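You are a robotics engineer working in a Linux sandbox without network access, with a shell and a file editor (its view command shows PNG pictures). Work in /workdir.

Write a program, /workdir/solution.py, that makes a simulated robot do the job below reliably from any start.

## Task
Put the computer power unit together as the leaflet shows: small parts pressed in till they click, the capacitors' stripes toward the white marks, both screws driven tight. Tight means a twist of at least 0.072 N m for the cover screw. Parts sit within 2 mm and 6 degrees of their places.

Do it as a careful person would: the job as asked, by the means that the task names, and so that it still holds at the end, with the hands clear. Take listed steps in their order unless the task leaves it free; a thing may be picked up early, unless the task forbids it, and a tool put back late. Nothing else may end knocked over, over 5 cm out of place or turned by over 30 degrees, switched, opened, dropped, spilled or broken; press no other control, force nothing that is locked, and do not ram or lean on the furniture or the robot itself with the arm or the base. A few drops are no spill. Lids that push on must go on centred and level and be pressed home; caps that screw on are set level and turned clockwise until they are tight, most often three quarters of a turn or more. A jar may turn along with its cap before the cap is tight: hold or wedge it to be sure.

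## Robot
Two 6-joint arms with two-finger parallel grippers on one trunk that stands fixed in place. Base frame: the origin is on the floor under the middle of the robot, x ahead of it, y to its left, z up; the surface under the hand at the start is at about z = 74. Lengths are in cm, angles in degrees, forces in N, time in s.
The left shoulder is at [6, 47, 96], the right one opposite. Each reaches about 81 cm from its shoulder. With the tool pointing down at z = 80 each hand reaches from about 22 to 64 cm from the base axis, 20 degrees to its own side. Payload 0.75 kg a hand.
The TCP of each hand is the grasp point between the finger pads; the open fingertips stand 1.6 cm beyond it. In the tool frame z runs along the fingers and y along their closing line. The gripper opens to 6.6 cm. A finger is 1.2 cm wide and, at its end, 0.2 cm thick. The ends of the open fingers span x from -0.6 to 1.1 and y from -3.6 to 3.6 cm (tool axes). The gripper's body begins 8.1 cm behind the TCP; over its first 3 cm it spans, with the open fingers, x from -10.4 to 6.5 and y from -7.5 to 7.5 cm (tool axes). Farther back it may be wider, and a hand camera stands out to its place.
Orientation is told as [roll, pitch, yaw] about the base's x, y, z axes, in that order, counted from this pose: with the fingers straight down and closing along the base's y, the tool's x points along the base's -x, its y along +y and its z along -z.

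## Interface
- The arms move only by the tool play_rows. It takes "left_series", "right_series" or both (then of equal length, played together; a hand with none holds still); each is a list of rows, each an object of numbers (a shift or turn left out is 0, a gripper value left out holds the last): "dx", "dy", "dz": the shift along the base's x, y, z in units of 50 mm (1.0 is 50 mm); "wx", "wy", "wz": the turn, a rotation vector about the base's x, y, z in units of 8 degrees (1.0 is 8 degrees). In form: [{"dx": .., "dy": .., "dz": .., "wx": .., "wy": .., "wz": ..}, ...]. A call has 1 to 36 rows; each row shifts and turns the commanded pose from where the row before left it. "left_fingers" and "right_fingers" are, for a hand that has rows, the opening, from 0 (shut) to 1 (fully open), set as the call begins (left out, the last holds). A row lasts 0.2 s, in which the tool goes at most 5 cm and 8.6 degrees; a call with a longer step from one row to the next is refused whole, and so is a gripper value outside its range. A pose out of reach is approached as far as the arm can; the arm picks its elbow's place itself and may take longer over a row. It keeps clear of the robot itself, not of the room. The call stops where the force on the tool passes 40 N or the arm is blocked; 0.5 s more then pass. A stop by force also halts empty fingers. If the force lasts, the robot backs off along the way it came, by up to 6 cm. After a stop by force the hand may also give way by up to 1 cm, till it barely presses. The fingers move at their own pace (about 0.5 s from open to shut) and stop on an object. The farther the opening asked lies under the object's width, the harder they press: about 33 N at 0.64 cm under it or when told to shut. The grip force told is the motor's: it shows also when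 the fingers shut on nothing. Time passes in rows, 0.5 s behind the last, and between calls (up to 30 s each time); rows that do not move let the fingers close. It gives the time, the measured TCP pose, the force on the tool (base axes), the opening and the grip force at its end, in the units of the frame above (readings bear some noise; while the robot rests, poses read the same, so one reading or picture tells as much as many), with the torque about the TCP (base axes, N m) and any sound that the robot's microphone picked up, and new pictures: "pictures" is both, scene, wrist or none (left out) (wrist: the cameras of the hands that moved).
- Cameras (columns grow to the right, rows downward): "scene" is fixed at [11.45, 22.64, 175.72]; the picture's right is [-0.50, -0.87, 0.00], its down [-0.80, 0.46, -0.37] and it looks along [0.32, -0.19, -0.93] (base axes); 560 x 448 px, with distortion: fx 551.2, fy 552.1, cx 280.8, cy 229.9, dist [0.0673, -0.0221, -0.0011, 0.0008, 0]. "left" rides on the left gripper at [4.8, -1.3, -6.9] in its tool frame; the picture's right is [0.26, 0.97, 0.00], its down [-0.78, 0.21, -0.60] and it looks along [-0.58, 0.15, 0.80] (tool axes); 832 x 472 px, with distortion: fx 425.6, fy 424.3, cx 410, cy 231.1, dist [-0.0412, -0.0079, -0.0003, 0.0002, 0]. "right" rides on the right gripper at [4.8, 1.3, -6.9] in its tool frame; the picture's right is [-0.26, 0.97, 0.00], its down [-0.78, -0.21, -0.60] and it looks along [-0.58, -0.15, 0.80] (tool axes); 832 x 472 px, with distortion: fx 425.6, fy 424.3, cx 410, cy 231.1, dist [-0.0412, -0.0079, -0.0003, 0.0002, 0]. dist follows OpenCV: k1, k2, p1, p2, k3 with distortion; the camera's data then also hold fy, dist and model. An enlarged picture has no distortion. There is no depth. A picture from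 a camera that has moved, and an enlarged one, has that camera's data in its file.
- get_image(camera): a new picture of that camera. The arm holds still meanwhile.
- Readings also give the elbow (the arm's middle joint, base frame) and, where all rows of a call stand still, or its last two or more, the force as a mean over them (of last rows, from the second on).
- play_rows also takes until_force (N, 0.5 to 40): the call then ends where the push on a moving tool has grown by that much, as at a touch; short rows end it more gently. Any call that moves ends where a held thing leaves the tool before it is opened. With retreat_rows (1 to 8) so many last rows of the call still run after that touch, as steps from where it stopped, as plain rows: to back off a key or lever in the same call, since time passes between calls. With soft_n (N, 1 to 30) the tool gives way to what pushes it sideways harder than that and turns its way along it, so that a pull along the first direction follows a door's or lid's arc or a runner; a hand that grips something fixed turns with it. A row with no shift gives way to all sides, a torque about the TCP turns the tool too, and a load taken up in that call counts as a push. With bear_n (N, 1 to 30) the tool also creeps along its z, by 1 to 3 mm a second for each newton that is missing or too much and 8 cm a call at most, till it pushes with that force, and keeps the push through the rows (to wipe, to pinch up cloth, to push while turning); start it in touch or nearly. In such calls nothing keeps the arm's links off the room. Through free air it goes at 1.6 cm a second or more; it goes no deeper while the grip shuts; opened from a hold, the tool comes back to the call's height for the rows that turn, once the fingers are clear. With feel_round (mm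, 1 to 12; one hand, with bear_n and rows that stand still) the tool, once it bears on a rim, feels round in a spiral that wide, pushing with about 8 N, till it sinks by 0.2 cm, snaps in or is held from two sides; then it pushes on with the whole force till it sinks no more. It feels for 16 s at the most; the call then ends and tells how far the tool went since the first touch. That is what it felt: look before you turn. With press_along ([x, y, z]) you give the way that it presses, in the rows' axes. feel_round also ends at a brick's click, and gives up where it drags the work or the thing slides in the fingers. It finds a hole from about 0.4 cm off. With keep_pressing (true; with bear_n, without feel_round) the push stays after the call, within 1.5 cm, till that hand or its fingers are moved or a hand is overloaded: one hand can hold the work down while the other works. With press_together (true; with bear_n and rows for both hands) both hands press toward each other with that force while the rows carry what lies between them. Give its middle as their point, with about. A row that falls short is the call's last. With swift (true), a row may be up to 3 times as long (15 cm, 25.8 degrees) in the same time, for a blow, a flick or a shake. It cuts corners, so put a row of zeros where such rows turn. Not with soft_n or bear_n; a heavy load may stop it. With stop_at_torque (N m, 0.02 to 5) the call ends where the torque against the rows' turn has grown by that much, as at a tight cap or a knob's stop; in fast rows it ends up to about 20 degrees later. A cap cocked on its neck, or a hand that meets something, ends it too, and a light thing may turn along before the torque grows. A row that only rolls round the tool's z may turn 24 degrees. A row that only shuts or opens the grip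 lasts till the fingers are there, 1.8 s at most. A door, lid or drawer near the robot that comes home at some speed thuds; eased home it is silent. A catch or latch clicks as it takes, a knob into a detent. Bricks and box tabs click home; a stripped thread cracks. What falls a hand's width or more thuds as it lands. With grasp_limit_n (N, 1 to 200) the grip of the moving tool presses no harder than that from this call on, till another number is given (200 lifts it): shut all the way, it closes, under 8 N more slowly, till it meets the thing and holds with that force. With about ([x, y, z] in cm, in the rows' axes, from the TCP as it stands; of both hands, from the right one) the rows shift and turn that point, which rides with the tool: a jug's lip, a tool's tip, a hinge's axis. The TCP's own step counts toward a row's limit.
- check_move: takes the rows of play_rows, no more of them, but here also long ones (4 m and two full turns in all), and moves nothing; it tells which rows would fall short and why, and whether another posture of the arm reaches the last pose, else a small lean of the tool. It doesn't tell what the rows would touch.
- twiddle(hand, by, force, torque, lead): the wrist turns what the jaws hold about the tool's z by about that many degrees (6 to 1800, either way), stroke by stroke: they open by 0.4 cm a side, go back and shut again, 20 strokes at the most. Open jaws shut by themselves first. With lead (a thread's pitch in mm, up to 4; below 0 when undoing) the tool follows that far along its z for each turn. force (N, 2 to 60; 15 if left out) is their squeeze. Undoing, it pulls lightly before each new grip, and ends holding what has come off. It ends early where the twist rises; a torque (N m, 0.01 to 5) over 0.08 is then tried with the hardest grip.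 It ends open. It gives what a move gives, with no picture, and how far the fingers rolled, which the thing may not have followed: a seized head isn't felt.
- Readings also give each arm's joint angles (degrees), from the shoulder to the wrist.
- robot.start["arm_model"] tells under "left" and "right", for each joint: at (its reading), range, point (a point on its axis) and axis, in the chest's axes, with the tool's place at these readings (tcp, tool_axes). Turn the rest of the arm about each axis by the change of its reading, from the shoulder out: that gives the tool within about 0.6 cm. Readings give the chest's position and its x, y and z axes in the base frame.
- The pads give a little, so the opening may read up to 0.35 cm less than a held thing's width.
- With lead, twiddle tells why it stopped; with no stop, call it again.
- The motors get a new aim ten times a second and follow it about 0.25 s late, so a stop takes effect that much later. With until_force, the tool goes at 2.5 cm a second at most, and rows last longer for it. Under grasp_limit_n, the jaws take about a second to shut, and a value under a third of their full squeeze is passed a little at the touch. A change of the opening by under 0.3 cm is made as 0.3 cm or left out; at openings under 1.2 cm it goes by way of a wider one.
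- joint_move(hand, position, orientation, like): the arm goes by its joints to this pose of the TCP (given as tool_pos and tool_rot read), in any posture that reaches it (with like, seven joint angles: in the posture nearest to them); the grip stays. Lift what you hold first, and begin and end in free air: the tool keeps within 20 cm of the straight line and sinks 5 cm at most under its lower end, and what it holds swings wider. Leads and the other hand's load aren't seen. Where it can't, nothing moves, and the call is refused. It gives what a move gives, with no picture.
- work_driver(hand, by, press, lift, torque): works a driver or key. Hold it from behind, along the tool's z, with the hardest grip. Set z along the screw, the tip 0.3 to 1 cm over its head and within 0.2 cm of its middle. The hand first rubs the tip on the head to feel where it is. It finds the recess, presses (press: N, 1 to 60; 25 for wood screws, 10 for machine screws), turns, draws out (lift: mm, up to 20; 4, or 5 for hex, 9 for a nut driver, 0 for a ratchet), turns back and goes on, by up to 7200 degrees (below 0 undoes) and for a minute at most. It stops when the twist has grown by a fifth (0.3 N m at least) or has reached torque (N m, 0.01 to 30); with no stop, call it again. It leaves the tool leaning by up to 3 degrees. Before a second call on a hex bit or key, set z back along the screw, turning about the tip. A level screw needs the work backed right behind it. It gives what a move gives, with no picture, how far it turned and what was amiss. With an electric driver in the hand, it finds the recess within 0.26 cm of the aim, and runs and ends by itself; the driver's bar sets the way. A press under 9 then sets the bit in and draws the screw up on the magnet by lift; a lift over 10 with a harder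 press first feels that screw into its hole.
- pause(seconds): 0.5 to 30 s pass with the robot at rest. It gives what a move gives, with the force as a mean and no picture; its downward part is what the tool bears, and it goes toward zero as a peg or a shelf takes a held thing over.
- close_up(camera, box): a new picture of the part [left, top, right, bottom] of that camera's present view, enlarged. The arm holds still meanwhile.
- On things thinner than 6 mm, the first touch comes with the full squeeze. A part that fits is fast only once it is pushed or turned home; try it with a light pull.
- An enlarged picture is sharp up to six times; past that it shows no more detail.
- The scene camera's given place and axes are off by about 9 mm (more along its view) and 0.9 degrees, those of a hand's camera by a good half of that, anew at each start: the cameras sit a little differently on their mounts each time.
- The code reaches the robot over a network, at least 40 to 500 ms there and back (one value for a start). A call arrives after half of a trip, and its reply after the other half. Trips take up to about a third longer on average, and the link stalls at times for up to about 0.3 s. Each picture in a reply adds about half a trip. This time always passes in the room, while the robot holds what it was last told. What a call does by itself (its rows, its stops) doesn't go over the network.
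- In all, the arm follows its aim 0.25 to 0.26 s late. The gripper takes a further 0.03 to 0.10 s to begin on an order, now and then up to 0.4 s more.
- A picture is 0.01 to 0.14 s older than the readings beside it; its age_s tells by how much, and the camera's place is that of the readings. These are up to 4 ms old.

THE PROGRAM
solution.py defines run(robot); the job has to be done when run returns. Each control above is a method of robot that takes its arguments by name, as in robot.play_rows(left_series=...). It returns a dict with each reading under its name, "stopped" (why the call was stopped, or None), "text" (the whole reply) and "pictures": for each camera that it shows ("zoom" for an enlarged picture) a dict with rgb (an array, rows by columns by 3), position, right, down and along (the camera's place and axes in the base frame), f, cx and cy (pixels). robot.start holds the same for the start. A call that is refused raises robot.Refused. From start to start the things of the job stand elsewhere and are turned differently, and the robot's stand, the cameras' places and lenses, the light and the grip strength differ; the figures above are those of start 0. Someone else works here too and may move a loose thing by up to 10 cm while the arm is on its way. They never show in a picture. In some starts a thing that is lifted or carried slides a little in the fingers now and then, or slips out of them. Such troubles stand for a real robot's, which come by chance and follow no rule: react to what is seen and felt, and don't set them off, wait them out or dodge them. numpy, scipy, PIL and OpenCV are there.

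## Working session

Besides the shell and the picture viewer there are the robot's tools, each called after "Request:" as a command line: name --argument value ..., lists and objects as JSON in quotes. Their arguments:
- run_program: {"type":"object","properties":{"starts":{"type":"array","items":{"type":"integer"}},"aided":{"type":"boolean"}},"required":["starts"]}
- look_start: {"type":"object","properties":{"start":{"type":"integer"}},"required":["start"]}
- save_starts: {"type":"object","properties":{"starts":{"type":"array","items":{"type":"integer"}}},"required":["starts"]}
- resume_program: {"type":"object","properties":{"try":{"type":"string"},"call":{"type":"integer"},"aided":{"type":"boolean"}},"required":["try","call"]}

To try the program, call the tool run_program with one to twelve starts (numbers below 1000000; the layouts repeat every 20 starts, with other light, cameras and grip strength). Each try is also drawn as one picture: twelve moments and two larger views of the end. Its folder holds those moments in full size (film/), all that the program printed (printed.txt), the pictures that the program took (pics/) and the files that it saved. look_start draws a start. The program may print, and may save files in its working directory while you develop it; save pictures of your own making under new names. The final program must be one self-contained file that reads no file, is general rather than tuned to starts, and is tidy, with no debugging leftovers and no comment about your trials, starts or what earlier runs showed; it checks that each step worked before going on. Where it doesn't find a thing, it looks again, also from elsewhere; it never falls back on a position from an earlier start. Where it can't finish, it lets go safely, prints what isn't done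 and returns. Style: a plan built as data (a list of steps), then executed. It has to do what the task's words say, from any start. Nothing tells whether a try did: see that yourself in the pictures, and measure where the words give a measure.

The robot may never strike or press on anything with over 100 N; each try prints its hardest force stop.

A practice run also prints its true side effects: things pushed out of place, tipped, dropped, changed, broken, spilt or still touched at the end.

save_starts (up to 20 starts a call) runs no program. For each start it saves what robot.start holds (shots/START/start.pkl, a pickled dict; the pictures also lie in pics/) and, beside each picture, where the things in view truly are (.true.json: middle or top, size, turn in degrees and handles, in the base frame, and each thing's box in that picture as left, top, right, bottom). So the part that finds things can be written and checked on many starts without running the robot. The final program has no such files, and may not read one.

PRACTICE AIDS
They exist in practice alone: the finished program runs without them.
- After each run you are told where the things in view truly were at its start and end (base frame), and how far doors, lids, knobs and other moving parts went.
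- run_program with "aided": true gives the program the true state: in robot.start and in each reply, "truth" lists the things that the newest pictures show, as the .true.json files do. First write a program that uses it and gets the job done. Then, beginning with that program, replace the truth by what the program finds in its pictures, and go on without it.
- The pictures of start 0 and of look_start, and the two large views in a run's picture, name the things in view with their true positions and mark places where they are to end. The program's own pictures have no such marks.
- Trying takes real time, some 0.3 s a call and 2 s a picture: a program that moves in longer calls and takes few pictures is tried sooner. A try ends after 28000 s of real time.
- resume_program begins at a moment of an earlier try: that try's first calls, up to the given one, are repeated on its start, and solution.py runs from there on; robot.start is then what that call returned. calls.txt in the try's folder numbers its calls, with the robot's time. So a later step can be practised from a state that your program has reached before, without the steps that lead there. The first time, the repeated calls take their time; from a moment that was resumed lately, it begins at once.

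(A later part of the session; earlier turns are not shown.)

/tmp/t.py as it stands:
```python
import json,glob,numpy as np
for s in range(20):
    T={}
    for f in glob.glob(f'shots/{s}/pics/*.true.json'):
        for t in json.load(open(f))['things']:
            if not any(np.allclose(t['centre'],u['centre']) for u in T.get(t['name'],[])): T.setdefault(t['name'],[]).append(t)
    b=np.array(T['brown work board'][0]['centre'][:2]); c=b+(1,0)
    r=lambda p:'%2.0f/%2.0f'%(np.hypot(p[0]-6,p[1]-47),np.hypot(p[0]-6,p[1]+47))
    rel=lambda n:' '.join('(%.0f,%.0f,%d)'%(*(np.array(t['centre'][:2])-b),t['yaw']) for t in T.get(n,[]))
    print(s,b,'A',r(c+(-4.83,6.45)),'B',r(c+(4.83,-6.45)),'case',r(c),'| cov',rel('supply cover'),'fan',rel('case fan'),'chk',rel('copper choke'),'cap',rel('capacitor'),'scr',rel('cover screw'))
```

```bash
cd /workdir && cat src/c_models.py && cat dev/t.py
```

```text
# ---------------------------------------------------------------- the kit
# The world's origin is the middle of the work board's top, with x away from the
# robot. Each part is drawn as it stands in the finished unit.


BOARD_HOLES = [(-5.61, 4.05), (-5.61, -4.05), (1.83, 4.05), (5.61, -4.05)]
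BOARD_SEAT = (0, 0.64, 1.08)
RINGS = [(4.35, 2.67), (4.35, -0.84)]
CHOKE_SOCKET = (-0.57, 2.96)
CARD_SLOT = (-3.38, -0.93)
FUSE_CLIPS = (-5.29, 1.37)
SCREW_HOLE = (-4.83, 6.47)
SPARE_RINGS = [(-5.99, 13.96), (-5.99, 19.97)]
SPARE_SOCKET = (-6.0, 26.5)
SCREW_STANDS = [(-9.01, -13.51), (-9.01, -18.51)]
DRIVER_STAND = (-9.03, -31.04)
FAN_SLOT = (-2.2, -5.99)


def flared_ring(at, foot, top, height, paint):
    """A ring; foot and top give its inner and outer radius."""
    return lathe([(foot[1], 0), (top[1], height), (top[0], height), (foot[0], 0)], paint, (*at, 0))


def tray(at, levels, paint):
    """An oblong socket; levels give half sizes and height, up the outside and down the inside."""
    points = np.array([(sx * a, sy * b, z) for a, b, z in levels for sx, sy in ((1, -1), (1, 1), (-1, 1), (-1, -1))])
    faces = [(len(points) - 4, len(points) - 3, len(points) - 2), (len(points) - 4, len(points) - 2, len(points) - 1)]
    for a in range(len(points) - 4):
        b = a // 4 * 4 + (a + 1) % 4
        faces += [(a, b, b + 4), (a, b + 4, a + 4)]
    return [(points + (*at, 0), np.array(faces), paint)]


def leaf(half_width, levels, paint):
    """A bent strip; levels give its inner x, outer x and height."""
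    return [solid for low, high in zip(levels, levels[1:]) for solid in
            hull([(x, y, level[2]) for level in (low, high) for x in level[:2] for y in (-half_width, half_width)], paint)]


def mirrored(solids):
    return [(points * (1, -1, 1), faces[:, ::-1], paint) for points, faces, paint in solids]


def bench_solids():
    solids = box((-15, 15), (-38, 38), (-1.15, 0), 'brown')
    solids += twice(sheet_at((14.16, 14.25), (-36, 36), 0.01, 'line'))
    solids += twice(sheet_at((-13, 13), (37.15, 37.25), 0.01, 'line'))
    fence = box((7.37, 8.07), (-7.57, 7.57), (0, 0.54), 'grey')
    fence += box((-8.08, 8.08), (7.62, 8.32), (0, 0.47), 'grey')
    solids += placed(twice(fence), (1, 0, 0))
    solids += placed(twice(box((-4, 4), (2.24, 3.21), (0, 1.12), 'grey')), (6, 16.97, 0))
    for at in SPARE_RINGS:
        solids += flared_ring(at, (1.16, 1.35), (1.3, 1.43), 0.4, 'grey')
    solids += tray(SPARE_SOCKET, [(1.46, 1.07, 0), (1.47, 1.08, 0.68), (1.47, 1.08, 0.68), (1.22, 0.78, 0.22)], 'grey')
    bracket = box((4.07, 4.38), (0.52, 1.63), (0, 0.78), 'grey') + box((3.26, 4.38), (1.33, 1.63), (0, 0.78), 'grey')
    solids += placed(twice(bracket + mirrored(bracket)), (6.03, 27.99, 0))
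    for at in SCREW_STANDS:
        solids += flared_ring(at, (0.22, 0.51), (0.22, 0.66), 0.64, 'grey')
    solids += flared_ring(DRIVER_STAND, (0.59, 1.29), (0.76, 1.3), 7.54, 'grey')
    clip = twice(leaf(0.25, [(0.39, 0.52, 0), (0.39, 0.52, 1.11), (0.45, 0.55, 1.36)], 'steel'))
    stop = leaf(0.31, [(1.72, 1.82, 0), (1.72, 1.82, 1.24), (1.75, 1.85, 1.37)], 'steel')
    solids += placed(twice(placed(clip, (0, 1.3, 0)) + placed(stop, rotation=90 * Z)), (-11.49, 17, 0))
    wall = leaf(1.42, [(0.36, 0.59, 0), (0.36, 0.59, 1.88)], 'grey')
    stop = leaf(0.43, [(1.74, 1.97, 0), (1.74, 1.97, 0.75)], 'grey')
    floor = box((-0.4, 0.4), (-1.75, 1.75), (0, 0.28), 'label')
    return solids + placed(twice(wall + placed(stop, rotation=90 * Z)) + floor, (-11.51, 26.51, 0))


def case_solids():
    solids = box((-7.21, 7.21), (-7.3, 7.3), (0, 0.19), 'steel')
    outline = [(6.94, 0), (6.94, 7.72), (6.61, 8.31)]
    solids += twice(hull([(s * x, y, z) for x, z in outline for s in (-1, 1) for y in (7.29, 7.51)], 'steel'))
    solids += sheet_at((-6.52, 6.52), (-4.26, 5.53), 0.27, 'ivory')
    for x, y in BOARD_HOLES:
        peg = [(0.46, 0.32), (0.46, 0.92), (0.2, 0.92), (0.2, 1.52), (0.08, 1.87), (0, 1.87)]
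        solids += lathe(peg, 'white', (x, y + BOARD_SEAT[1], 0), 12)
    tab = placed(box((-0.9, 0.9), (-0.91, 0.82), (-0.200, 0), 'steel') + dot(0, 0, 0.01, 0.27, 'hole'), (0, 0, 8.29))
    solids += twice(placed(tab, (*SCREW_HOLE, 0)))
    guide = placed(leaf(1.38, [(4.11, 4.32, 0.14), (4.11, 4.32, 4.43), (4.2, 4.38, 4.92)], 'black'), (0, -0.01, 0))
    lip = leaf(0.53, [(1.44, 1.62, 0.23), (1.44, 1.62, 4.57), (1.5, 1.64, 4.97)], 'black')
    guide += placed(lip, (3.83, 0, 0), 90 * Z)
    solids += placed(guide + [(p * (-1, 1, 1), f[:, ::-1], c) for p, f, c in guide], (*FAN_SLOT, 0))
    solids += rounded_box((3.04, 6.2), (-7.75, -5.6), (2.04, 4.4), 0.19, 'black')
    return solids + box((3.84, 5.38), (-7.8, -7.53), (5.37, 6.38), 'red')


def board_solids():
    solids = box((-6.15, 6.15), (-4.6, 4.6), (-0.26, 0), 'ochre')
    for x, y in BOARD_HOLES:
        solids += dot(x, y, 0.01, 0.24, 'hole')
    for x, y in RINGS:
        solids += patch([(x - 1.33, y, 0.01), (x - 2.18, y + 0.75, 0.01), (x - 2.18, y - 0.75, 0.01)], 'white')
        solids += flared_ring((x, y), (1.19, 1.32), (1.24, 1.36), 0.47, 'black')
    solids += tray(CHOKE_SOCKET, [(1.38, 0.91, 0), (1.41, 1.01, 0.63), (1.41, 0.9, 0.63), (1.18, 0.76, 0.06)], 'ivory')
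    solids += tray(CARD_SLOT, [(0.39, 1.77, 0), (0.42, 1.92, 0.71), (0.42, 1.92, 0.71), (0.13, 1.72, 0.05)], 'ivory')
    clip = twice(leaf(0.25, [(0.38, 0.51, 0), (0.38, 0.51, 1.12), (0.44, 0.53, 1.32)], 'brass'))
    stop = leaf(0.3, [(1.71, 1.81, 0), (1.71, 1.81, 1.0), (1.74, 1.83, 1.24)], 'brass')
    solids += placed(twice(placed(clip, (0, 1.3, 0)) + placed(stop, rotation=90 * Z)), (*FUSE_CLIPS, 0))
    solids += rounded_box((-1.55, 1.37), (-1.75, 0.47), (0.53, 3.93), 0.150, 'yellow')
    solids += rounded_box((-1.22, 0.98), (-2.12, 0.83), (0.24, 3.86), 0.100, 'slate')
    solids += box((-1.36, 1.16), (-2.13, 0.76), (0, 0.42), 'black')
    solids += box((-4.57, 4.66), (-3.83, -3.55), (0, 4.22), 'steel')
    for x in np.linspace(-4.48, 4.58, 12):
        solids += box((x - 0.090, x + 0.090), (-4.54, -3.86), (0, 4.2), 'steel')
    for x in (-1.21, 1.22):
        solids += box((x - 0.48, x + 0.48), (-3.51, -3.18), (0.31, 2.01), 'black')
    for x, y in ((-5.29, -1.84), (-4.99, -2.84)):
        solids += post(x, y, 0.35, (0, 0.82), 'blue', 16) + dot(x, y, 1.12, 0.38, 'silver')
    return solids


def fuse_solids():
    end = post(0, 0, 0.32, (0.98, 1.71), 'steel', 16)
    solids = post(0, 0, 0.31, (-0.98, 0.98), 'ivory', 16) + end + placed(end, rotation=180 * X)
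    return placed(solids, rotation=90 * X)


def choke_solids():
    angles = np.linspace(-np.pi, np.pi, 11)
    ring = lathe([(0.88 + 0.48 * np.cos(a), 0.53 * np.sin(a)) for a in angles], 'copper', sides=20)
    return box((-1.1, 1.1), (-0.71, 0.71), (0, 0.6), 'black') + placed(ring, (0, 0, 1.95), 90 * X)


def card_solids():
    solids = box((-0.09, 0.09), (-1.8, 1.8), (0.61, 4.63), 'green') + box((-0.09, 0.09), (-1.76, 1.76), (0, 0.61), 'brass')
    for y in (-0.8, 0.8):
        for z in (1.88, 3.7):
            solids += box((-0.26, 0.26), (y - 0.49, y + 0.49), (z - 0.39, z + 0.39), 'black')
    return solids


def capacitor_solids():
    profile = [(0, 0), (0.99, 0), (1.08, 0.1), (1.08, 3.89), (1.03, 3.99), (0, 3.99)]
    arc = [turn(angle * Z) @ -X for angle in np.linspace(-23.5, 23.5, 5)]
    stripe = [radius * way + z * Z for way in arc for radius, z in ((1.110, 0.3), (1.110, 4.030), (0.76, 0.3), (0.76, 4.030))]
    return lathe(profile, 'blue', sides=32) + dot(0, 0, 4.01, 0.79, 'silver') + hull(stripe, 'grey')


def fan_solids():
    outline = [(sx * (3.61 + 0.38 * np.cos(a)), y, 4.02 + sz * (3.61 + 0.38 * np.sin(a)))
               for sx in (-1, 1) for sz in (-1, 1) for a in np.linspace(0, np.pi / 2, 5) for y in (-1.26, 1.26)]
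    return hull(outline, 'black') + placed(dot(0, 0, 1.31, 1.26, 'orange'), (0, 0, 4.09), -90 * X)


def cover_solids():
    solids = placed(box((-7.19, 7.19), (-7.81, 7.81), (-0.150, 0), 'slate') + twice(dot(*SCREW_HOLE, 0.01, 0.3, 'hole')), (0, 0, 7.76))
    side = box((7.09, 7.21), (-7.5, 7.5), (0, 7.700), 'slate')
    side += patch([(7.250, -5.03, 1.45), (7.250, 5.03, 1.45), (7.250, 5.03, 6.48), (7.250, -5.03, 6.48)], 'label')
    for y in np.linspace(-3.26, 3.26, 12):
        solids += sheet_at((-1.46, 1.46), (y - 0.130, y + 0.130), 9.260, 'black')
    return solids + twice(side) + rounded_box((-2.08, 2.08), (-4.16, 4.16), (7.600, 9.250), 0.150, 'slate')


def screw_solids():
    return lathe([(0, -0.06), (0.08, -0.06), (0.24, 0.08), (0.24, 1.18), (0.44, 1.18), (0.44, 1.46), (0.34, 1.56), (0, 1.56)],
                 'zinc')


def driver_solids():
    solids = lathe([(0, 0), (0.12, 0), (0.28, 0.42), (0.28, 1.57)], 'black', sides=16)
    solids += lathe([(0.28, 1.56), (0.28, 10.400)], 'steel', sides=16)
    solids += lathe([(0, 10.31), (0.9, 10.31), (1.3, 10.85), (1.2, 12.76)], 'orange')
    solids += lathe([(1.25, 12.76), (1.38, 13.27), (1.62, 15.14), (1.62, 18.84)], 'black')
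    return solids + lathe([(1.64, 18.84), (1.65, 19.2), (1.56, 19.92), (0.93, 20.4), (0, 20.55)], 'orange')


def finger_solids():
    """The finger on the tool's +y side, with its tip on the plane y = 0."""
    tip = [(-0.2, 0, 1.600), (0.800, 0, 1.600), (-0.2, 0.16, 1.600), (0.800, 0.16, 1.600)]
    root = [(-2.01, 0.5, -3.600), (2.01, 0.49, -3.600)]
    root += [(-1.900, 2.300, -3.600), (1.82, 2.48, -3.600)]
    return hull(tip + root, 'black')


def knuckle_solids():
    root = corners((-2.000, 2.000), (0.500, 2.400), [-3.600])
    return hull(np.vstack([root, corners((-2.800, 2.800), (0.550, 3.200), (-7, -4.500))]), 'black')
exec(open('/workdir/dev/off.py').read())
exec(open('/workdir/dev/rec.py').read()); exec(open('/workdir/dev/hooks.py').read())
def scene_at(run,name):
    R=loadrec(run); n=[n for n in R['notes'] if n['tag']=='snap' and n['name']==name][-1]
    rep=[r for c,k,r in R['log'][:n['call']] if 'left_tool_pos' in r][-1]
    return restore(Fake({'start':rep}),n['state'])
class Frozen(Scene):
    def __init__(s,note):
        s.P=note['poses']; s.arms={k:None for k in SIDES}; s.hold=None
        s.beliefs={n:Belief(n,p,inverse(s.P[p])@s.P[n],spread_of(.1,.1,.1,2,2,2)) for n,p in note['parents'].items()}
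    def pose_of(s,n): return s.P[n] if n in SIDES else Scene.pose_of(s,n)
def view_of(R,note,k=0): return View(picof(R,note['pics'][k]),note['side'],note['mount'],finger_bodies(note['side'],note['gape'],True))
def crop(v,poses,p,r=3.0,size=200):
    px=v.project(poses,np.array([p],float))[0]; d=norm(v.camera(poses)[:3,3]-p); h=max(int(r*v.f/d),4)
    M=np.float32([[size/2/h,0,size/2-px[0]*size/2/h],[0,size/2/h,size/2-px[1]*size/2/h]]); return cv2.warpAffine(v.rgb,M,(size,size),flags=cv2.INTER_CUBIC)
def all_pics(R): return [q for n,k,r in R['log'] for q in r['pictures'].values()]
def zooms_after(R,note):
    """enlarged pictures taken right after a look, from the same place"""
    out=[]; 
    for n,k,r in R['log'][note['call']:]:
        if n!='close_up': break
        out.append(View(picof(R,r['pictures']['zoom']),note['side'],note['mount'],finger_bodies(note['side'],note['gape'],True)))
    return out
def short(T): return '(%.2f %.2f %.2f|%.0f %.0f %.0f)'%(*T[:3,3],*turn_vector(T))
def zoomin(R,n,name,at=(0,0,0.4),size=(400,300),k=-1,scale=1.0,dots=True):
    f=refit(R,n).draw()
    for d in f.drawings: d.match(f.poses,4*d.view.zoom); d.pull(f.poses,f.names,0.8)
    v=f.views[k]; im=overlay(f.drawings[k],f.poses) if dots else v.rgb
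    px=v.project(f.poses,carry(f.poses[name],np.array([at],float)))[0]
    M=np.float32([[scale,0,size[0]/2-px[0]*scale],[0,scale,size[1]/2-px[1]*scale]]); return cv2.warpAffine(im,M,size,flags=cv2.INTER_AREA)
def note_of(R,pic): return [n for n in looks(R) if pic in n['pics']][-1]
def scene_after(run,snap,pic):
    """the scene of a snapshot, with poses and readings as of a later look"""
    R=loadrec(run); S=scene_at(run,snap); n=note_of(R,pic); P=n['poses']
    rep=[r for c,k,r in R['log'][:n['call']] if 'left_tool_pos' in r][-1]
    for a in S.arms.values():
        a.read(rep); a.stand=P[a.side]@inverse(a.tool())@a.ends()[0]; a.errors[:6]=0
    S.beliefs={k:Belief(k,p,inverse(P[p])@P[k],spread_of(.1,.1,.1,2,2,2)) for k,p in n['parents'].items()}
    return R,S
```

```bash
cd /workdir && grep -n "held thing left\|has slipped" runs/*/trace.txt | cut -c1-170 | tail -40; ls runs | wc -l
```

```text
runs/039_start26/trace.txt:187:  [374 t678] PLAY right False: stops so far: 5, the hardest at 59 N | stopped in row 6 (right hand): the held thing left the tool; the comm
runs/039_start26/trace.txt:733:  [1320 t2737] PLAY left False: stops so far: 5, the hardest at 59 N | stopped in row 24 (left hand): the held thing left the tool; the com
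runs/039_start27/trace.txt:451:  [816 t1578] PLAY left False: stopped in row 28 (left hand): the held thing left the tool; the commanded pose is now the measured one
runs/039_start27/trace.txt:464:  [843 t1646] PLAY left False: stopped in row 21 (left hand): the held thing left the tool; the commanded pose is now the measured one
runs/039_start27/trace.txt:473:  [862 t1691] PLAY left False: stopped in row 23 (left hand): the held thing left the tool; the commanded pose is now the measured one
runs/039_start29/trace.txt:508:  [925 t1584] PLAY left False: stopped in row 29 (left hand): the held thing left the tool; the commanded pose is now the measured one
runs/039_start30/trace.txt:462:  [830 t1530] PLAY left False: stopped in row 30 (left hand): the held thing left the tool; the commanded pose is now the measured one
runs/039_start31/trace.txt:563:  [1046 t2177] PLAY left False: stops so far: 10, the hardest at 59 N | stopped in row 19 (left hand): the held thing left the tool; the co
runs/043_start32/trace.txt:692:  [1453 t2666] PLAY right False: stopped in row 12 (right hand): the held thing left the tool; the commanded pose is now the measured one
runs/043_start32/trace.txt:713:  [1498 t2757] PLAY right False: stopped in row 13 (right hand): the held thing left the tool; the commanded pose is now the measured one
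runs/043_start33/trace.txt:755:Setback: the driver has slipped.
runs/043_start33/trace.txt:757:Setback: the driver has slipped.
runs/043_start33/trace.txt:759:Setback: the driver has slipped.
runs/043_start33/trace.txt:761:Setback: the driver has slipped.
runs/043_start33/trace.txt:762:Could not drive the second screw tight: the driver has slipped.
runs/043_start33/trace.txt:765:Setback: the driver has slipped.
runs/043_start33/trace.txt:767:Setback: the driver has slipped.
runs/043_start33/trace.txt:769:Setback: the driver has slipped.
runs/043_start33/trace.txt:771:Setback: the driver has slipped.
runs/043_start33/trace.txt:772:The hands are not clear: the driver has slipped.
runs/043_start34/trace.txt:155:  [299 t556] PLAY left False: stopped in row 11 (left hand): the held thing left the tool; the commanded pose is now the measured one
runs/043_start34/trace.txt:547:  [1110 t2136] PLAY right False: stopped in row 27 (right hand): the held thing left the tool; the commanded pose is now the measured one
runs/043_start34/trace.txt:649:  [1303 t2594] PLAY left False: stopped in row 27 (left hand): the held thing left the tool; the commanded pose is now the measured one
runs/043_start39/trace.txt:119:  [275 t483] PLAY left False: stopped in row 9 (left hand): the held thing left the tool; the commanded pose is now the measured one
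runs/043_start39/trace.txt:474:  [969 t1973] PLAY left False: stopped in row 30 (left hand): the held thing left the tool; the commanded pose is now the measured one
runs/043_start39/trace.txt:479:  [975 t1992] PLAY left False: stopped in row 24 (left hand): the held thing left the tool; the commanded pose is now the measured one
runs/043_start40/trace.txt:36:  [84 t144] PLAY right False: stopped in row 4 (right hand): the held thing left the tool; the commanded pose is now the measured one
runs/043_start40/trace.txt:452:  [990 t1869] PLAY left False: stopped in row 24 (left hand): the held thing left the tool; the commanded pose is now the measured one
runs/043_start41/trace.txt:507:  [998 t1765] PLAY left False: stopped in row 26 (left hand): the held thing left the tool; the commanded pose is now the measured one
runs/043_start41/trace.txt:520:  [1018 t1821] PLAY left False: stopped in row 27 (left hand): the held thing left the tool; the commanded pose is now the measured one
runs/043_start43/trace.txt:675:  [1367 t2708] PLAY left False: stopped in row 27 (left hand): the held thing left the tool; the commanded pose is now the measured one
runs/044_start44/trace.txt:444:  [896 t1608] PLAY left False: stopped in row 27 (left hand): the held thing left the tool; the commanded pose is now the measured one
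runs/044_start44/trace.txt:579:  [1201 t2277] PLAY right False: stopped in row 20 (right hand): the held thing left the tool; the commanded pose is now the measured one
runs/044_start45/trace.txt:37:  [80 t154] PLAY left False: stopped in row 10 (left hand): the held thing left the tool; the commanded pose is now the measured one
runs/044_start47/trace.txt:507:  [1036 t1984] PLAY right False: stopped in row 28 (right hand): the held thing left the tool; the commanded pose is now the measured one
runs/044_start47/trace.txt:609:  [1243 t2509] PLAY left False: stopped in row 21 (left hand): the held thing left the tool; the commanded pose is now the measured one
runs/044_start48/trace.txt:99:Setback: the choke has slipped.
runs/044_start52/trace.txt:694:  [1514 t3174] PLAY left False: stops so far: 1, the hardest at 40 N | stopped in row 30 (left hand): the held thing left the tool; the com
runs/044_start53/trace.txt:39:  [87 t164] PLAY left False: stopped in row 4 (left hand): the held thing left the tool; the commanded pose is now the measured one
runs/044_start54/trace.txt:521:  [1097 t2040] PLAY right False: stopped in row 30 (right hand): the held thing left the tool; the commanded pose is now the measured one
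91
```

```bash
cd /workdir && s=50; n=$(grep -n "PLAN board" runs/044_start$s/trace.txt | head -1 | cut -d: -f1); sed -n "$((n-3)),$((n+110))p" runs/044_start$s/trace.txt | cut -c1-200 | grep -v "trim left"
```

```text
Done: have the screws within reach.
  [69 t112] travel left (5.85 18.44 23.67|31 -154 26) q [20 29 66 22 91 40] cpu 0.1
  [70 t112] look lw reg 0.81/465 pic 36
  [73 t113] PLAN board left lean 0>0 w2.9 final True to (1.00 0.66 1.08|-0 -0 -0) cpu 0
  [74 t118] travel left (5.91 16.54 8.87|-127 127 -0) q [ 32  34  83  -4  60 120] cpu 0.1
  [76 t118] look lwz reg 0.80/768 board 0.77/1626 (4.97 17.08 1.39|1 -0 -0) pic 38
  [78 t121] look lz reg 0.80/375 board 0.75/958 (4.97 17.08 1.40|0 -0 -0) pic 39
  [83 t129] look lz reg 0.79/320 board 0.71/919 (4.62 17.17 3.57|1 1 -1) ray [-0.16  0.43 -0.89] pic 40
  [83 t129] picked board opening 2.96
  [85 t134] travel left (1.20 -0.16 14.98|-127 126 -0) q [ 50  46  49  -5  83 139] cpu 0.1
  [87 t134] look lwz reg 0.81/786 board 0.70/1800 (0.27 0.11 11.38|-0 -1 1) ray [-0.15  0.41 -0.9 ] pic 42
  [89 t137] look lz reg 0.81/364 board 0.72/903 (-0.01 0.13 9.83|-0 0 1) ray [-0.17  0.41 -0.9 ] pic 43
  [94 t144] look lz reg 0.79/402 board 0.70/890 (-0.02 0.10 7.17|0 -0 1) ray [-0.16  0.42 -0.9 ] pic 44
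  [97 t148] look lz reg 0.74/429 board 0.71/920 (0.02 0.80 5.78|0 -0 -0) ray [-0.15  0.42 -0.9 ] pic 45
  [105 t160] look lz reg 0.67/436 board 0.71/932 (-0.03 0.79 3.29|-0 -0 -0) ray [-0.15  0.42 -0.9 ] pic 46
  [118 t177] look lz reg 0.66/405 board 0.72/896 (0.11 0.52 2.47|0 -0 -0) ray [-0.15  0.42 -0.9 ] pic 47
  [128 t191] touch left [-0.11  0.31 -0.29 -0.12 -0.12 -0.17] F [-3.   2.  10.2]
  [129 t191] look lz reg 0.65/280 board 0.74/811 (0.08 0.36 1.14|1 0 0) ray [-0.16  0.42 -0.89] pic 48
  [133 t196] pressed clicked 0
  [137 t201] look lwz reg 0.72/2765 board 0.74/1577 (0.11 0.39 1.12|1 0 -0) pic 50
  [137 t201] sits_right False (0.11 0.39 1.12|1 0 -0)
Setback: the board does not sit right.
  [139 t205] travel left (0.16 0.47 23.71|134 -107 42) q [ 51  20  81  -7  48 153] cpu 0.1
  [140 t205] look lw reg 0.75/1254 pic 51
  [143 t207] PLAN board left lean 0>0 w2.9 final True to (0.98 0.65 1.08|-0 -0 -0) cpu 0
  [145 t217] travel left (0.91 -0.44 8.33|-126 -127 -1) q [ 51  51  53  -4  75 -41] cpu 0.1
  [147 t217] look lwz reg 0.79/2424 board 0.79/1549 (0.03 0.56 1.09|0 -0 0) pic 53
  [149 t220] look lz reg 0.76/1166 board 0.77/798 (0.01 0.54 1.09|-0 -0 0) pic 54
  [163 t241] look lz reg 0.89/202 board 0.76/807 (-0.42 1.03 3.03|1 1 0) ray [ 0.16 -0.31 -0.94] pic 55
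  [163 t241] picked board opening 2.96
  [165 t246] travel left (0.81 -1.03 15.78|128 125 0) q [ 51  47  45  -4  84 -42] cpu 0.1
  [167 t246] look lwz reg 0.91/103 board 0.73/1596 (-0.02 -0.12 12.03|-1 -0 -1) ray [ 0.18 -0.33 -0.93] pic 57
  [172 t254] look lz reg 0.91/105 board 0.73/830 (0.13 0.04 9.71|-0 0 -0) ray [ 0.18 -0.32 -0.93] pic 58
  [183 t270] look lz reg 0.88/105 board 0.73/821 (-0.11 0.13 7.47|0 0 1) ray [ 0.18 -0.31 -0.93] pic 59
  [193 t284] look lz reg 0.77/189 board 0.74/792 (0.16 0.72 5.89|1 -1 0) ray [ 0.2  -0.3  -0.93] pic 60
  [208 t305] look lz reg 0.81/240 board 0.45/752 (0.09 -0.76 3.58|-21 0 -0) ray [ 0.17 -0.4  -0.9 ] pic 61
Setback: the left hand cannot reach that far.
  [211 t319] travel left (5.67 33.92 4.13|70 -146 15) q [ 4 35 95 16 60 42] cpu 0.2
  [213 t319] look lwz reg 0.80/361 board 0.74/1687 (3.62 32.68 0.70|-1 6 141) ray [-0.09  0.11 -0.99] pic 63
  [219 t328] look lwz reg 0.76/337 board 0.54/1606 (4.65 33.06 0.32|1 2 141) pic 65
  [221 t334] travel left (5.02 33.75 22.80|85 -139 35) q [-1 11 96 25 72 52] cpu 0.1
  [222 t334] look lw reg 0.82/270 pic 66
  [225 t336] PLAN board left lean 2>0 w2.9 final True to (1.02 0.68 1.07|0 -0 -0) cpu 0
  [227 t345] travel left (6.26 33.49 7.85|162 78 -3) q [  12   27   99   -3   54 -119] cpu 0.1
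  [229 t345] look lwz reg 0.61/1198 board 0.55/1649 (4.70 33.01 0.46|0 5 141) pic 68
  [233 t350] look lz reg 0.63/547 board 0.65/929 (4.70 33.02 0.53|-1 6 141) pic 69
  [242 t364] look lz reg 0.64/383 board 0.70/890 (4.11 33.14 2.76|-1 7 141) ray [-0.16 -0.49 -0.85] pic 70
  [242 t364] picked board opening 2.96
  [244 t376] travel left (1.38 -0.10 15.43|-127 127 1) q [ 50  47  47  -4  85 138] cpu 0.1
  [246 t376] look lwz reg 0.71/649 board 0.71/1834 (0.44 0.05 11.72|0 1 -0) ray [-0.16  0.42 -0.89] pic 72
  [249 t381] look lz reg 0.57/398 board 0.72/919 (-0.05 0.23 9.54|0 -0 1) ray [-0.15  0.41 -0.9 ] pic 73
  [269 t412] look lz reg 0.21/416 board 0.17/914 (0.01 0.11 7.26|-1 -0 -0) ray [-0.14  0.4  -0.9 ] pic 74
  [274 t419] look lz reg 0.19/411 board 0.16/937 (0.05 0.69 5.68|-0 -1 0) ray [-0.14  0.41 -0.9 ] pic 75
  [280 t431] PLAY left False: stops so far: 1, the hardest at 40 N | stopped in row 5 (left hand): the force on the tool passed its limit at 40 N (the readings are from after the stop); the commanded 
  [284 t438] PLAY left False: stops so far: 2, the hardest at 40 N | stopped in row 3 (left hand): the force on the tool passed its limit at 40 N (the readings are from after the stop); the commanded 
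  [287 t444] PLAY left False: stops so far: 3, the hardest at 40 N | stopped in row 7 (left hand): the force on the tool passed its limit at 40 N (the readings are from after the stop); the commanded 
  [289 t446] look lz reg 0.21/324 board 0.20/950 (0.65 0.19 5.28|-2 -1 0) ray [-0.13  0.38 -0.92] pic 76
  [292 t453] PLAY left False: stops so far: 4, the hardest at 40 N | stopped in row 4 (left hand): the force on the tool passed its limit at 40 N (the readings are from after the stop); the commanded 
  [296 t460] PLAY left False: stops so far: 5, the hardest at 40 N | stopped in row 5 (left hand): the force on the tool passed its limit at 40 N (the readings are from after the stop); the commanded 
  [300 t468] PLAY left False: stops so far: 6, the hardest at 40 N | stopped in row 5 (left hand): the force on the tool passed its limit at 40 N (the readings are from after the stop); the commanded 
  [302 t473] PLAY left False: stops so far: 7, the hardest at 40 N | stopped in row 8 (left hand): the force on the tool passed its limit at 40 N (the readings are from after the stop); the commanded 
  [304 t478] PLAY left False: stops so far: 8, the hardest at 40 N | stopped in row 10 (left hand): the force on the tool passed its limit at 40 N (the readings are from after the stop); the commanded
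  [307 t484] PLAY left False: stops so far: 9, the hardest at 40 N | stopped in row 5 (left hand): the force on the tool passed its limit at 40 N (the readings are from after the stop); the commanded 
  [310 t491] PLAY left False: stops so far: 10, the hardest at 40 N | stopped in row 5 (left hand): the force on the tool passed its limit at 40 N (the readings are from after the stop); the commanded
  [311 t491] look lz reg 0.18/312 board 0.16/924 (0.98 0.12 4.92|-2 -2 1) ray [-0.13  0.38 -0.92] pic 77
  [314 t499] PLAY left False: stops so far: 11, the hardest at 40 N | stopped in row 5 (left hand): the force on the tool passed its limit at 40 N (the readings are from after the stop); the commanded
  [317 t506] PLAY left False: stops so far: 12, the hardest at 40 N | stopped in row 6 (left hand): the force on the tool passed its limit at 40 N (the readings are from after the stop); the commanded
  [320 t513] PLAY left False: stops so far: 13, the hardest at 40 N | stopped in row 7 (left hand): the force on the tool passed its limit at 40 N (the readings are from after the stop); the commanded
  [324 t520] touch left [-1.05  0.78 -3.93  2.39  1.91 -0.8 ] F [ 5.6 -4.  29.2]
  [325 t520] look lz reg 0.18/249 board 0.17/921 (1.06 -0.12 4.77|-2 -2 1) ray [-0.12  0.37 -0.92] pic 78
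  [328 t527] PLAY left False: stops so far: 14, the hardest at 43 N | stopped in row 6 (left hand): the force on the tool passed its limit at 43 N (the readings are from after the stop); the commanded
  [331 t534] PLAY left False: stops so far: 15, the hardest at 43 N | stopped in row 7 (left hand): the force on the tool passed its limit at 40 N (the readings are from after the stop); the commanded
  [334 t541] PLAY left False: stops so far: 16, the hardest at 43 N | stopped in row 8 (left hand): the force on the tool passed its limit at 40 N (the readings are from after the stop); the commanded
  [337 t548] PLAY left False: stops so far: 17, the hardest at 43 N | stopped in row 8 (left hand): the force on the tool passed its limit at 40 N (the readings are from after the stop); the commanded
  [338 t548] look lz reg 0.21/275 board 0.13/908 (1.08 -0.01 4.82|-2 -2 1) ray [-0.12  0.37 -0.92] pic 79
  [341 t557] PLAY left False: stops so far: 18, the hardest at 43 N | stopped in row 9 (left hand): the force on the tool passed its limit at 40 N (the readings are from after the stop); the commanded
```

View /workdir/runs/044_start50/film.png

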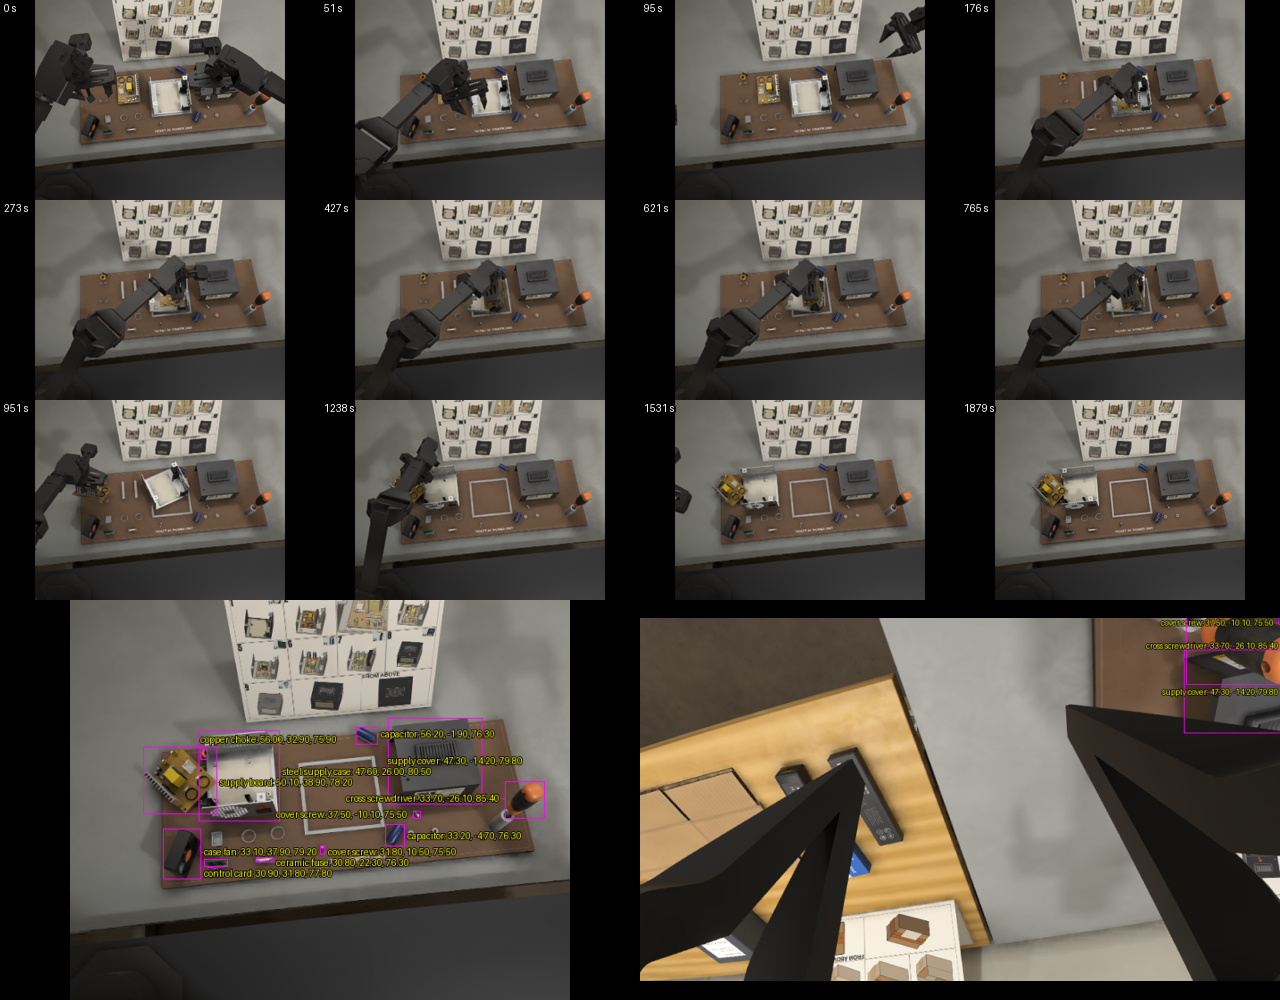

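```bash
cd /workdir && s=46; n=$(grep -n "SNAP s11" runs/044_start$s/trace.txt | head -1 | cut -d: -f1); sed -n "$((n)),$((n+95))p" runs/044_start$s/trace.txt | cut -c1-200 | grep -v "trim left\|trim right"
```

```text
sed: -e expression #1, char 5: invalid usage of line address 0
```

```bash
cd /workdir && cat src/m_plan.py && cat src/i_grasp.py
```

```text
# ---------------------------------------------------------------- the plan


def spun(position, count):
    """Seats at one position, turned in so many even steps."""
    return [pose(position, turn(360 * k / count * Z)) for k in range(count)]


SCREWS = ['screw 1', 'screw 2']
SCREW_SEATS = [seat for sign in (1, -1) for seat in spun((sign * SCREW_HOLE[0], sign * SCREW_HOLE[1], COVER_TOP - 0.72), 24)]
SCREW_FITTING = Fitting('cover', SCREW_SEATS, rim=0.78, inside=0.22, drop=0.2)
BOARD_GATES = [(0, -0.5, 8.6), (0, -0.5, 6.2), (0, 0.1, 4.8), (0, 0.1, 2.5)]

PLAN = [
    ('look the bench over', get_bearings),
    ('have the screws within reach', persist, free_up, SCREWS),
    ('set the supply board on its pegs', persist, install, 'board',
     Fitting('case', spun(BOARD_SEAT, 1), rim=0.95, inside=0.5, gates=BOARD_GATES, force=15)),
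    ('press in the fuse', persist, install, 'fuse',
     Fitting('board', spun((*FUSE_CLIPS, 1.07), 1), rim=0.52, inside=0.36, force=42, top=(0, 0, 0.31), snaps=True)),
    ('press in the choke', persist, install, 'choke',
     Fitting('board', spun((*CHOKE_SOCKET, 0.08), 2), rim=0.55, inside=0.25, force=54, top=(0, 0, 3.31), snaps=True)),
    ('press in the control card', persist, install, 'card',
     Fitting('board', spun((*CARD_SLOT, 0.15), 1), rim=0.56, inside=0.36, force=42, top=(0, 0, 4.63), snaps=True)),
    ('press in the first capacitor', persist, install, 'capacitor 1',
     Fitting('board', spun((*RINGS[1], 0.08), 1), rim=0.42, inside=0.3, force=42, top=(0, 0, 4.0), snaps=True)),
    ('press in the second capacitor', persist, install, 'capacitor 2',
     Fitting('board', spun((*RINGS[0], 0.08), 1), rim=0.42, inside=0.3, force=42, top=(0, 0, 4.0), snaps=True)),
    ('slide in the fan', persist, install, 'fan',
     Fitting('case', spun((*FAN_SLOT, 0.25), 1), rim=4.8, inside=2.2, gates=[(0, 0.45, 8.7)], drop=1.6, force=20, top=(0, 0, 8.02))),
    ('have the screws within reach still', persist, free_up, SCREWS),
    ('put on the cover', persist, install, 'cover',
     Fitting('case', spun(COVER_SEAT, 2), rim=0.8, inside=0.6, gates=[(0, 0, 8.3)], force=10)),
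    ('set the first screw in its hole', persist, install, 'screw 1', SCREW_FITTING),
    ('run the first screw down', persist, run_down, 'screw 1'),
    ('set the second screw in its hole', persist, install, 'screw 2', SCREW_FITTING),
    ('run the second screw down', persist, run_down, 'screw 2'),
    ('drive the first screw tight', tighten, 'screw 1'),
    ('drive the second screw tight', tighten, 'screw 2'),
    ('put the driver back', persist, hands_empty),
]


def abandon_part(scene):
    if scene.hold:
        scene.hold.abandon()


def leave(scene):
    """Get the hands empty and clear of the work."""
    for step, *arguments in [(persist, hands_empty), (abandon_part,)] + [(park, arm) for arm in scene.arms.values()]:
        try:
            step(scene, *arguments)
        except Exception as trouble:
            print(f'Trouble in clearing the hands: {trouble}.')


def carry_out(scene, steps):
    for number, (title, step, *arguments) in enumerate(steps):
        try:
            step(scene, *arguments)
        except Exception as trouble:
            print(f'Could not {title}: {trouble}.')
            print('Not done:', '; '.join(step[0] for step in steps[number:]) + '.')
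            break
        print(f'Done: {title}.')
    leave(scene)


def run(robot):
    carry_out(Scene(robot), PLAN)
# ---------------------------------------------------------------- choosing grasps

# The fingers close on point along one of the axes, or turned from it by one of the skews about the way up.
# Their tips go one of the depths past it, with the pads off centre by one of the slides, and they lean
# about the closing line by up to lean. They need a span between them, and end up a width apart.
Grip = namedtuple('Grip', 'point axes width depths lean slides up skews', defaults=((0.0,), Z, (0,)))
Grasp = namedtuple('Grasp', 'tool point axis width span cost')
Move = namedtuple('Move', 'arm grasp target final')

BESIDE_STRIPE = [turn(angle * Z) @ Y for angle in (0, -15, 15, -30, 30, -45, 45)]
GRIPS = {
    'board': [Grip((-0.09, -0.64, 2.9), [X], 2.92, (0.7,), 45)],
    'fuse': [Grip((0, 0, 0), [turn(angle * Y) @ X for angle in (0, -10, 10, -20, 20)], 0.62, (0.45, 0.2), 30)],
    'choke': [Grip((0, 0, 1.95), [X], 2.66, (0.5, 0.25, 0.1), 45), Grip((0, 0, 2.75), [Y], 1.1, (1.05, 0.75, 0.5), 30)],
    'card': [Grip((0, 0, 3.7), [X], 0.52, (0.7, 0.14), 45)],
    'capacitor': [Grip((0, 0, 3.0), BESIDE_STRIPE, 2.14, (0.6, 0.35), 45)],
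    'fan': [Grip((0, 0, 7.5), [Y], 2.52, (0.5, 0.25), 45)],
    'cover': [Grip((0, 0, 8.7), [X], 4.25, (0.65, 0.45), 37.5)],
    'screw': [Grip((0, 0, 1.33), [X], 0.9, (0.3, 0.2), 0, (0.0, -0.3, 0.3))],
}
PAD_MIDDLE, FINGER_END, LEAST_PLAY = 0.3, 1.6, 0.35
FINGERTIP = np.array([PAD_MIDDLE, 0, FINGER_END])
STEEPEST_LEAN, RESTAGING, CRAMPED = 60, 2.5, 5.0
COVER_SEAT = (0, 0, 0.73)


def is_upright(place):
    return place[2, 2] > 0.9


def grips_on(kind, place, rough):
    """The grips on a part. One that lies can also be taken across and along, or roughly across."""
    grips, mesh, up = GRIPS[kind], MESHES[kind], place[2, :3]
    if is_upright(place):
        return grips
    across, along = unit(np.cross(up, Z)), unit(Z - up * up[2])
    top = grips[0]._replace(axes=[across], width=np.ptp(mesh.points @ across), lean=STEEPEST_LEAN, up=up)
    if not rough:
        return [*grips, top, top._replace(point=mesh.middle, axes=[along], width=np.ptp(mesh.points @ along))]
    points = [top.point] + [(0, 0, 2.0), (0, 0, 0.9)] * (kind == 'capacitor')
    rolled = [turn(angle * along) @ across for angle in range(-21, 22, 7)]
    return [top._replace(point=point, axes=rolled, depths=(0.35, 0.2, 0.05), skews=range(-40, 41, 8)) for point in points]


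def grasps_of(kind, place, rough=False):
    """Poses of the tool in a part's own axes."""
    grasps = []
    for grip in grips_on(kind, place, rough):
        leans = np.arange(-grip.lean, grip.lean + 1, 7.5)
        for axis, lean, sign, skew in itertools.product(grip.axes, leans, (1, -1), grip.skews):
            side, along = sign * axis, turn(lean * axis) @ unit(axis * (axis @ grip.up) - grip.up)
            rotation = turn(skew * grip.up) @ np.c_[np.cross(side, along), side, along]
            span = grip.width + MESHES[kind].radius * abs(skew) / 72
            for (rank, depth), slide in itertools.product(enumerate(grip.depths), grip.slides):
                tool = pose(grip.point - rotation @ (FINGERTIP + (slide, 0, -depth)), rotation)
                cost = 0.3 * rank + abs(slide) + (skew / 20)**2
                grasps.append(Grasp(tool, np.array(grip.point), side, grip.width, span, cost))
    return grasps


def grasp_costs(arm, terrain, places, grasps, lift):
    """How awkward each grasp is for a part at each of these places; infinite where it cannot be."""
    tools = places[:, None] @ np.array([grasp.tool for grasp in grasps])
    leans = np.degrees(np.arccos(np.clip(-tools[..., 2, 2], -1, 1)))
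    cost = (leans / 45)**4 + (leans / 60)**2 + (tools[..., 2, 1] / 0.4)**2
    cost[(leans > STEEPEST_LEAN + 5) | (np.abs(tools[..., 2, 1]) > 0.4)] = np.inf
    for tool in arm.failed_poses:
        cost[(np.abs(tools - tool)[..., :3].max((-1, -2)) < 0.1) & (np.abs(tools - tool)[..., 3].max(-1) < 1.5)] += 3
    spans = np.array([grasp.span for grasp in grasps]) + np.zeros(cost.shape)
    for span in np.unique(spans):
        rows, columns = np.nonzero(np.isfinite(cost) & (spans == span))
        for first in range(0, len(rows), 2000):
            mine = rows[first:first + 2000], columns[first:first + 2000]
            cost[mine] += stance_costs(arm, terrain, tools[mine], min(span + 2 * LEAST_PLAY, FULL_OPENING), lift)
    return cost


def stance_costs(arm, terrain, tools, opening, lift):
    """How awkward and how cramped each of a stack of tool poses is, to be held and to be lifted from."""
    joints = arm.joints_for(tools)
    cost = 0.5 * (strain(joints) + strain(arm.joints_for(tools + lift * np.outer(np.r_[Z, 0], (0, 0, 0, 1)))))
    outline = hand_outline(opening)
    fine = np.flatnonzero(np.isfinite(cost))
    cost[fine[terrain.forearm_clearance(arm, joints[fine]) < 0]] = np.inf
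    cramped = np.flatnonzero(np.isfinite(cost))
    for extra, penalty in ((2, 0.3), (1, 1.0), (0, 4.0), (-1, np.inf)):
        raised = outline - np.outer(outline[:, 3] == 0, (0, 0, 0.8 * (MARGINS[max(extra, 0)] - MARGINS[0]), 0))
        cramped = cramped[terrain.clearance(tools[cramped], raised, extra) < 0]
        cost[cramped] += penalty
    return cost


def staging_places(kind, terrain, place):
    """Poses in which a part can be set down on free stretches of the bench: as it rests now, or stood up."""
    rests = [lying(kind, place[:3, :3])] * (not is_upright(place)) + [rest for rest in LOOSE[kind][1] if is_upright(rest)]
    free = cv2.distanceTransform(np.uint8(np.abs(terrain.heights) < 0.05), cv2.DIST_L2, 3) * terrain.CELL
    free, places = np.minimum(cv2.blur(free, (5, 5)), 4.5), []
    points = surface_points(MESHES[kind], 60)[0]
    while True:
        _, room, _, (column, row) = cv2.minMaxLoc(free)
        if room < 1.8:
            return np.array(places).reshape(-1, 4, 4)
        cv2.circle(free, (column, row), 55, 0, -1)
        spot = (*(terrain.CORNER + terrain.CELL * np.array([row, column])), 0)
        for place in [pose(spot, turn(yaw * Z)) @ rest for rest in rests for yaw in range(0, 360, 20)]:
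            if terrain.grown[(2, *terrain.cells(carry(place, points)))].max() < 0.8 * MARGINS[2] + 0.05:
                places.append(place)


def costs_for_both(scene, places, grasps, lift=3.0, **changes):
    """The costs of grasps for the left arm and, in further columns, for the right one."""
    return np.hstack([grasp_costs(arm, scene.terrain(arm, **changes), places, grasps, lift) for arm in scene.arms.values()])


def roomy_opening(grasp):
    """How far the fingers open for a grasp where nothing is in their way."""
    return min(1.3 * grasp.span + 1.3, FULL_OPENING)


def cheapest_move(scene, here, grasps, targets, ways, finals):
    """The cheapest of some ways, by target and grasp, that keeps the arm off the robot's body; None if there is none."""
    for _ in range(150):
        row, column = np.unravel_index(np.argmin(ways), ways.shape)
        arm, grasp = list(scene.arms.values())[column // len(grasps)], grasps[column % len(grasps)]
        if np.isinf(ways[row, column]):
            break
        if abs(arm.opening - roomy_opening(grasp)) > 0.3:
            arm.set_opening(roomy_opening(grasp))
        if not arm.may_reach(arm.joints_for(here @ grasp.tool)):
            ways[:, column] = np.inf
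        elif not arm.may_reach(arm.joints_for(targets[row] @ grasp.tool)):
            ways[row, column] = np.inf
        else:
            return Move(arm, grasp, targets[row], row < finals)
    return None


def plan_move(scene, name, goals, lift):
    """The first move on the cheapest way of a part to one of its goals, set down in between where need be."""
    def onward(place):
        return 0 if is_upright(place) or kind in ('screw', 'card') else np.inf

    kind, here = kind_of(name), scene.pose_of(name)
    grasps = grasps_of(kind, here)
    taking = np.tile([grasp.cost for grasp in grasps], len(SIDES))
    start = costs_for_both(scene, here[None], grasps)[0] + taking
    ends = costs_for_both(scene, goals, grasps, lift, without=[name], added=[(MESHES[kind], goals[0])])
    targets, ways = goals, start + ends + onward(here)
    if start.min() > CRAMPED and not is_upright(here):
        return None
    if ways.min() > start.min() + ends.min() + RESTAGING:
        places = staging_places(kind, scene.terrain(scene.arms['left'], [name]), here)
        stops = costs_for_both(scene, places, grasps, without=[name])
        stops += 0.01 * np.linalg.norm(places[:, :3, 3] - here[:3, 3], axis=1)[:, None]
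        again = stops + taking + RESTAGING
        rest = direct = (again + ends.min(0)).min(1) + [onward(place) for place in places]
        for _ in range(2):
            rest = np.minimum(direct, (again + (stops + rest[:, None]).min(0, initial=np.inf)).min(1))
        targets, ways = np.vstack([goals, places]), np.vstack([ways, start + stops + rest[:, None]])
    return cheapest_move(scene, here, grasps, targets, ways, len(goals))


def plan_fetch(scene, name):
    """The easiest way just to take a part up, if there is one."""
    here = scene.pose_of(name)
    grasps = grasps_of(kind_of(name), here) + grasps_of(kind_of(name), here, True)
    ways = costs_for_both(scene, here[None], grasps) + np.tile([grasp.cost for grasp in grasps], len(SIDES))
    return cheapest_move(scene, here, grasps, [here], ways, 0)


def handiness(scene, name, places):
    """For each place, the cost of the easiest square grasp on a part there once the unit is shut."""
    shut = [(MESHES['cover'], scene.pose_of('case') @ pose(COVER_SEAT))]
    gone = [name, 'board', 'fan', 'cover']
    return np.array([costs_for_both(scene, place[None], grasps_of(kind_of(name), place), without=gone, added=shut).min()
                     for place in places])
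```

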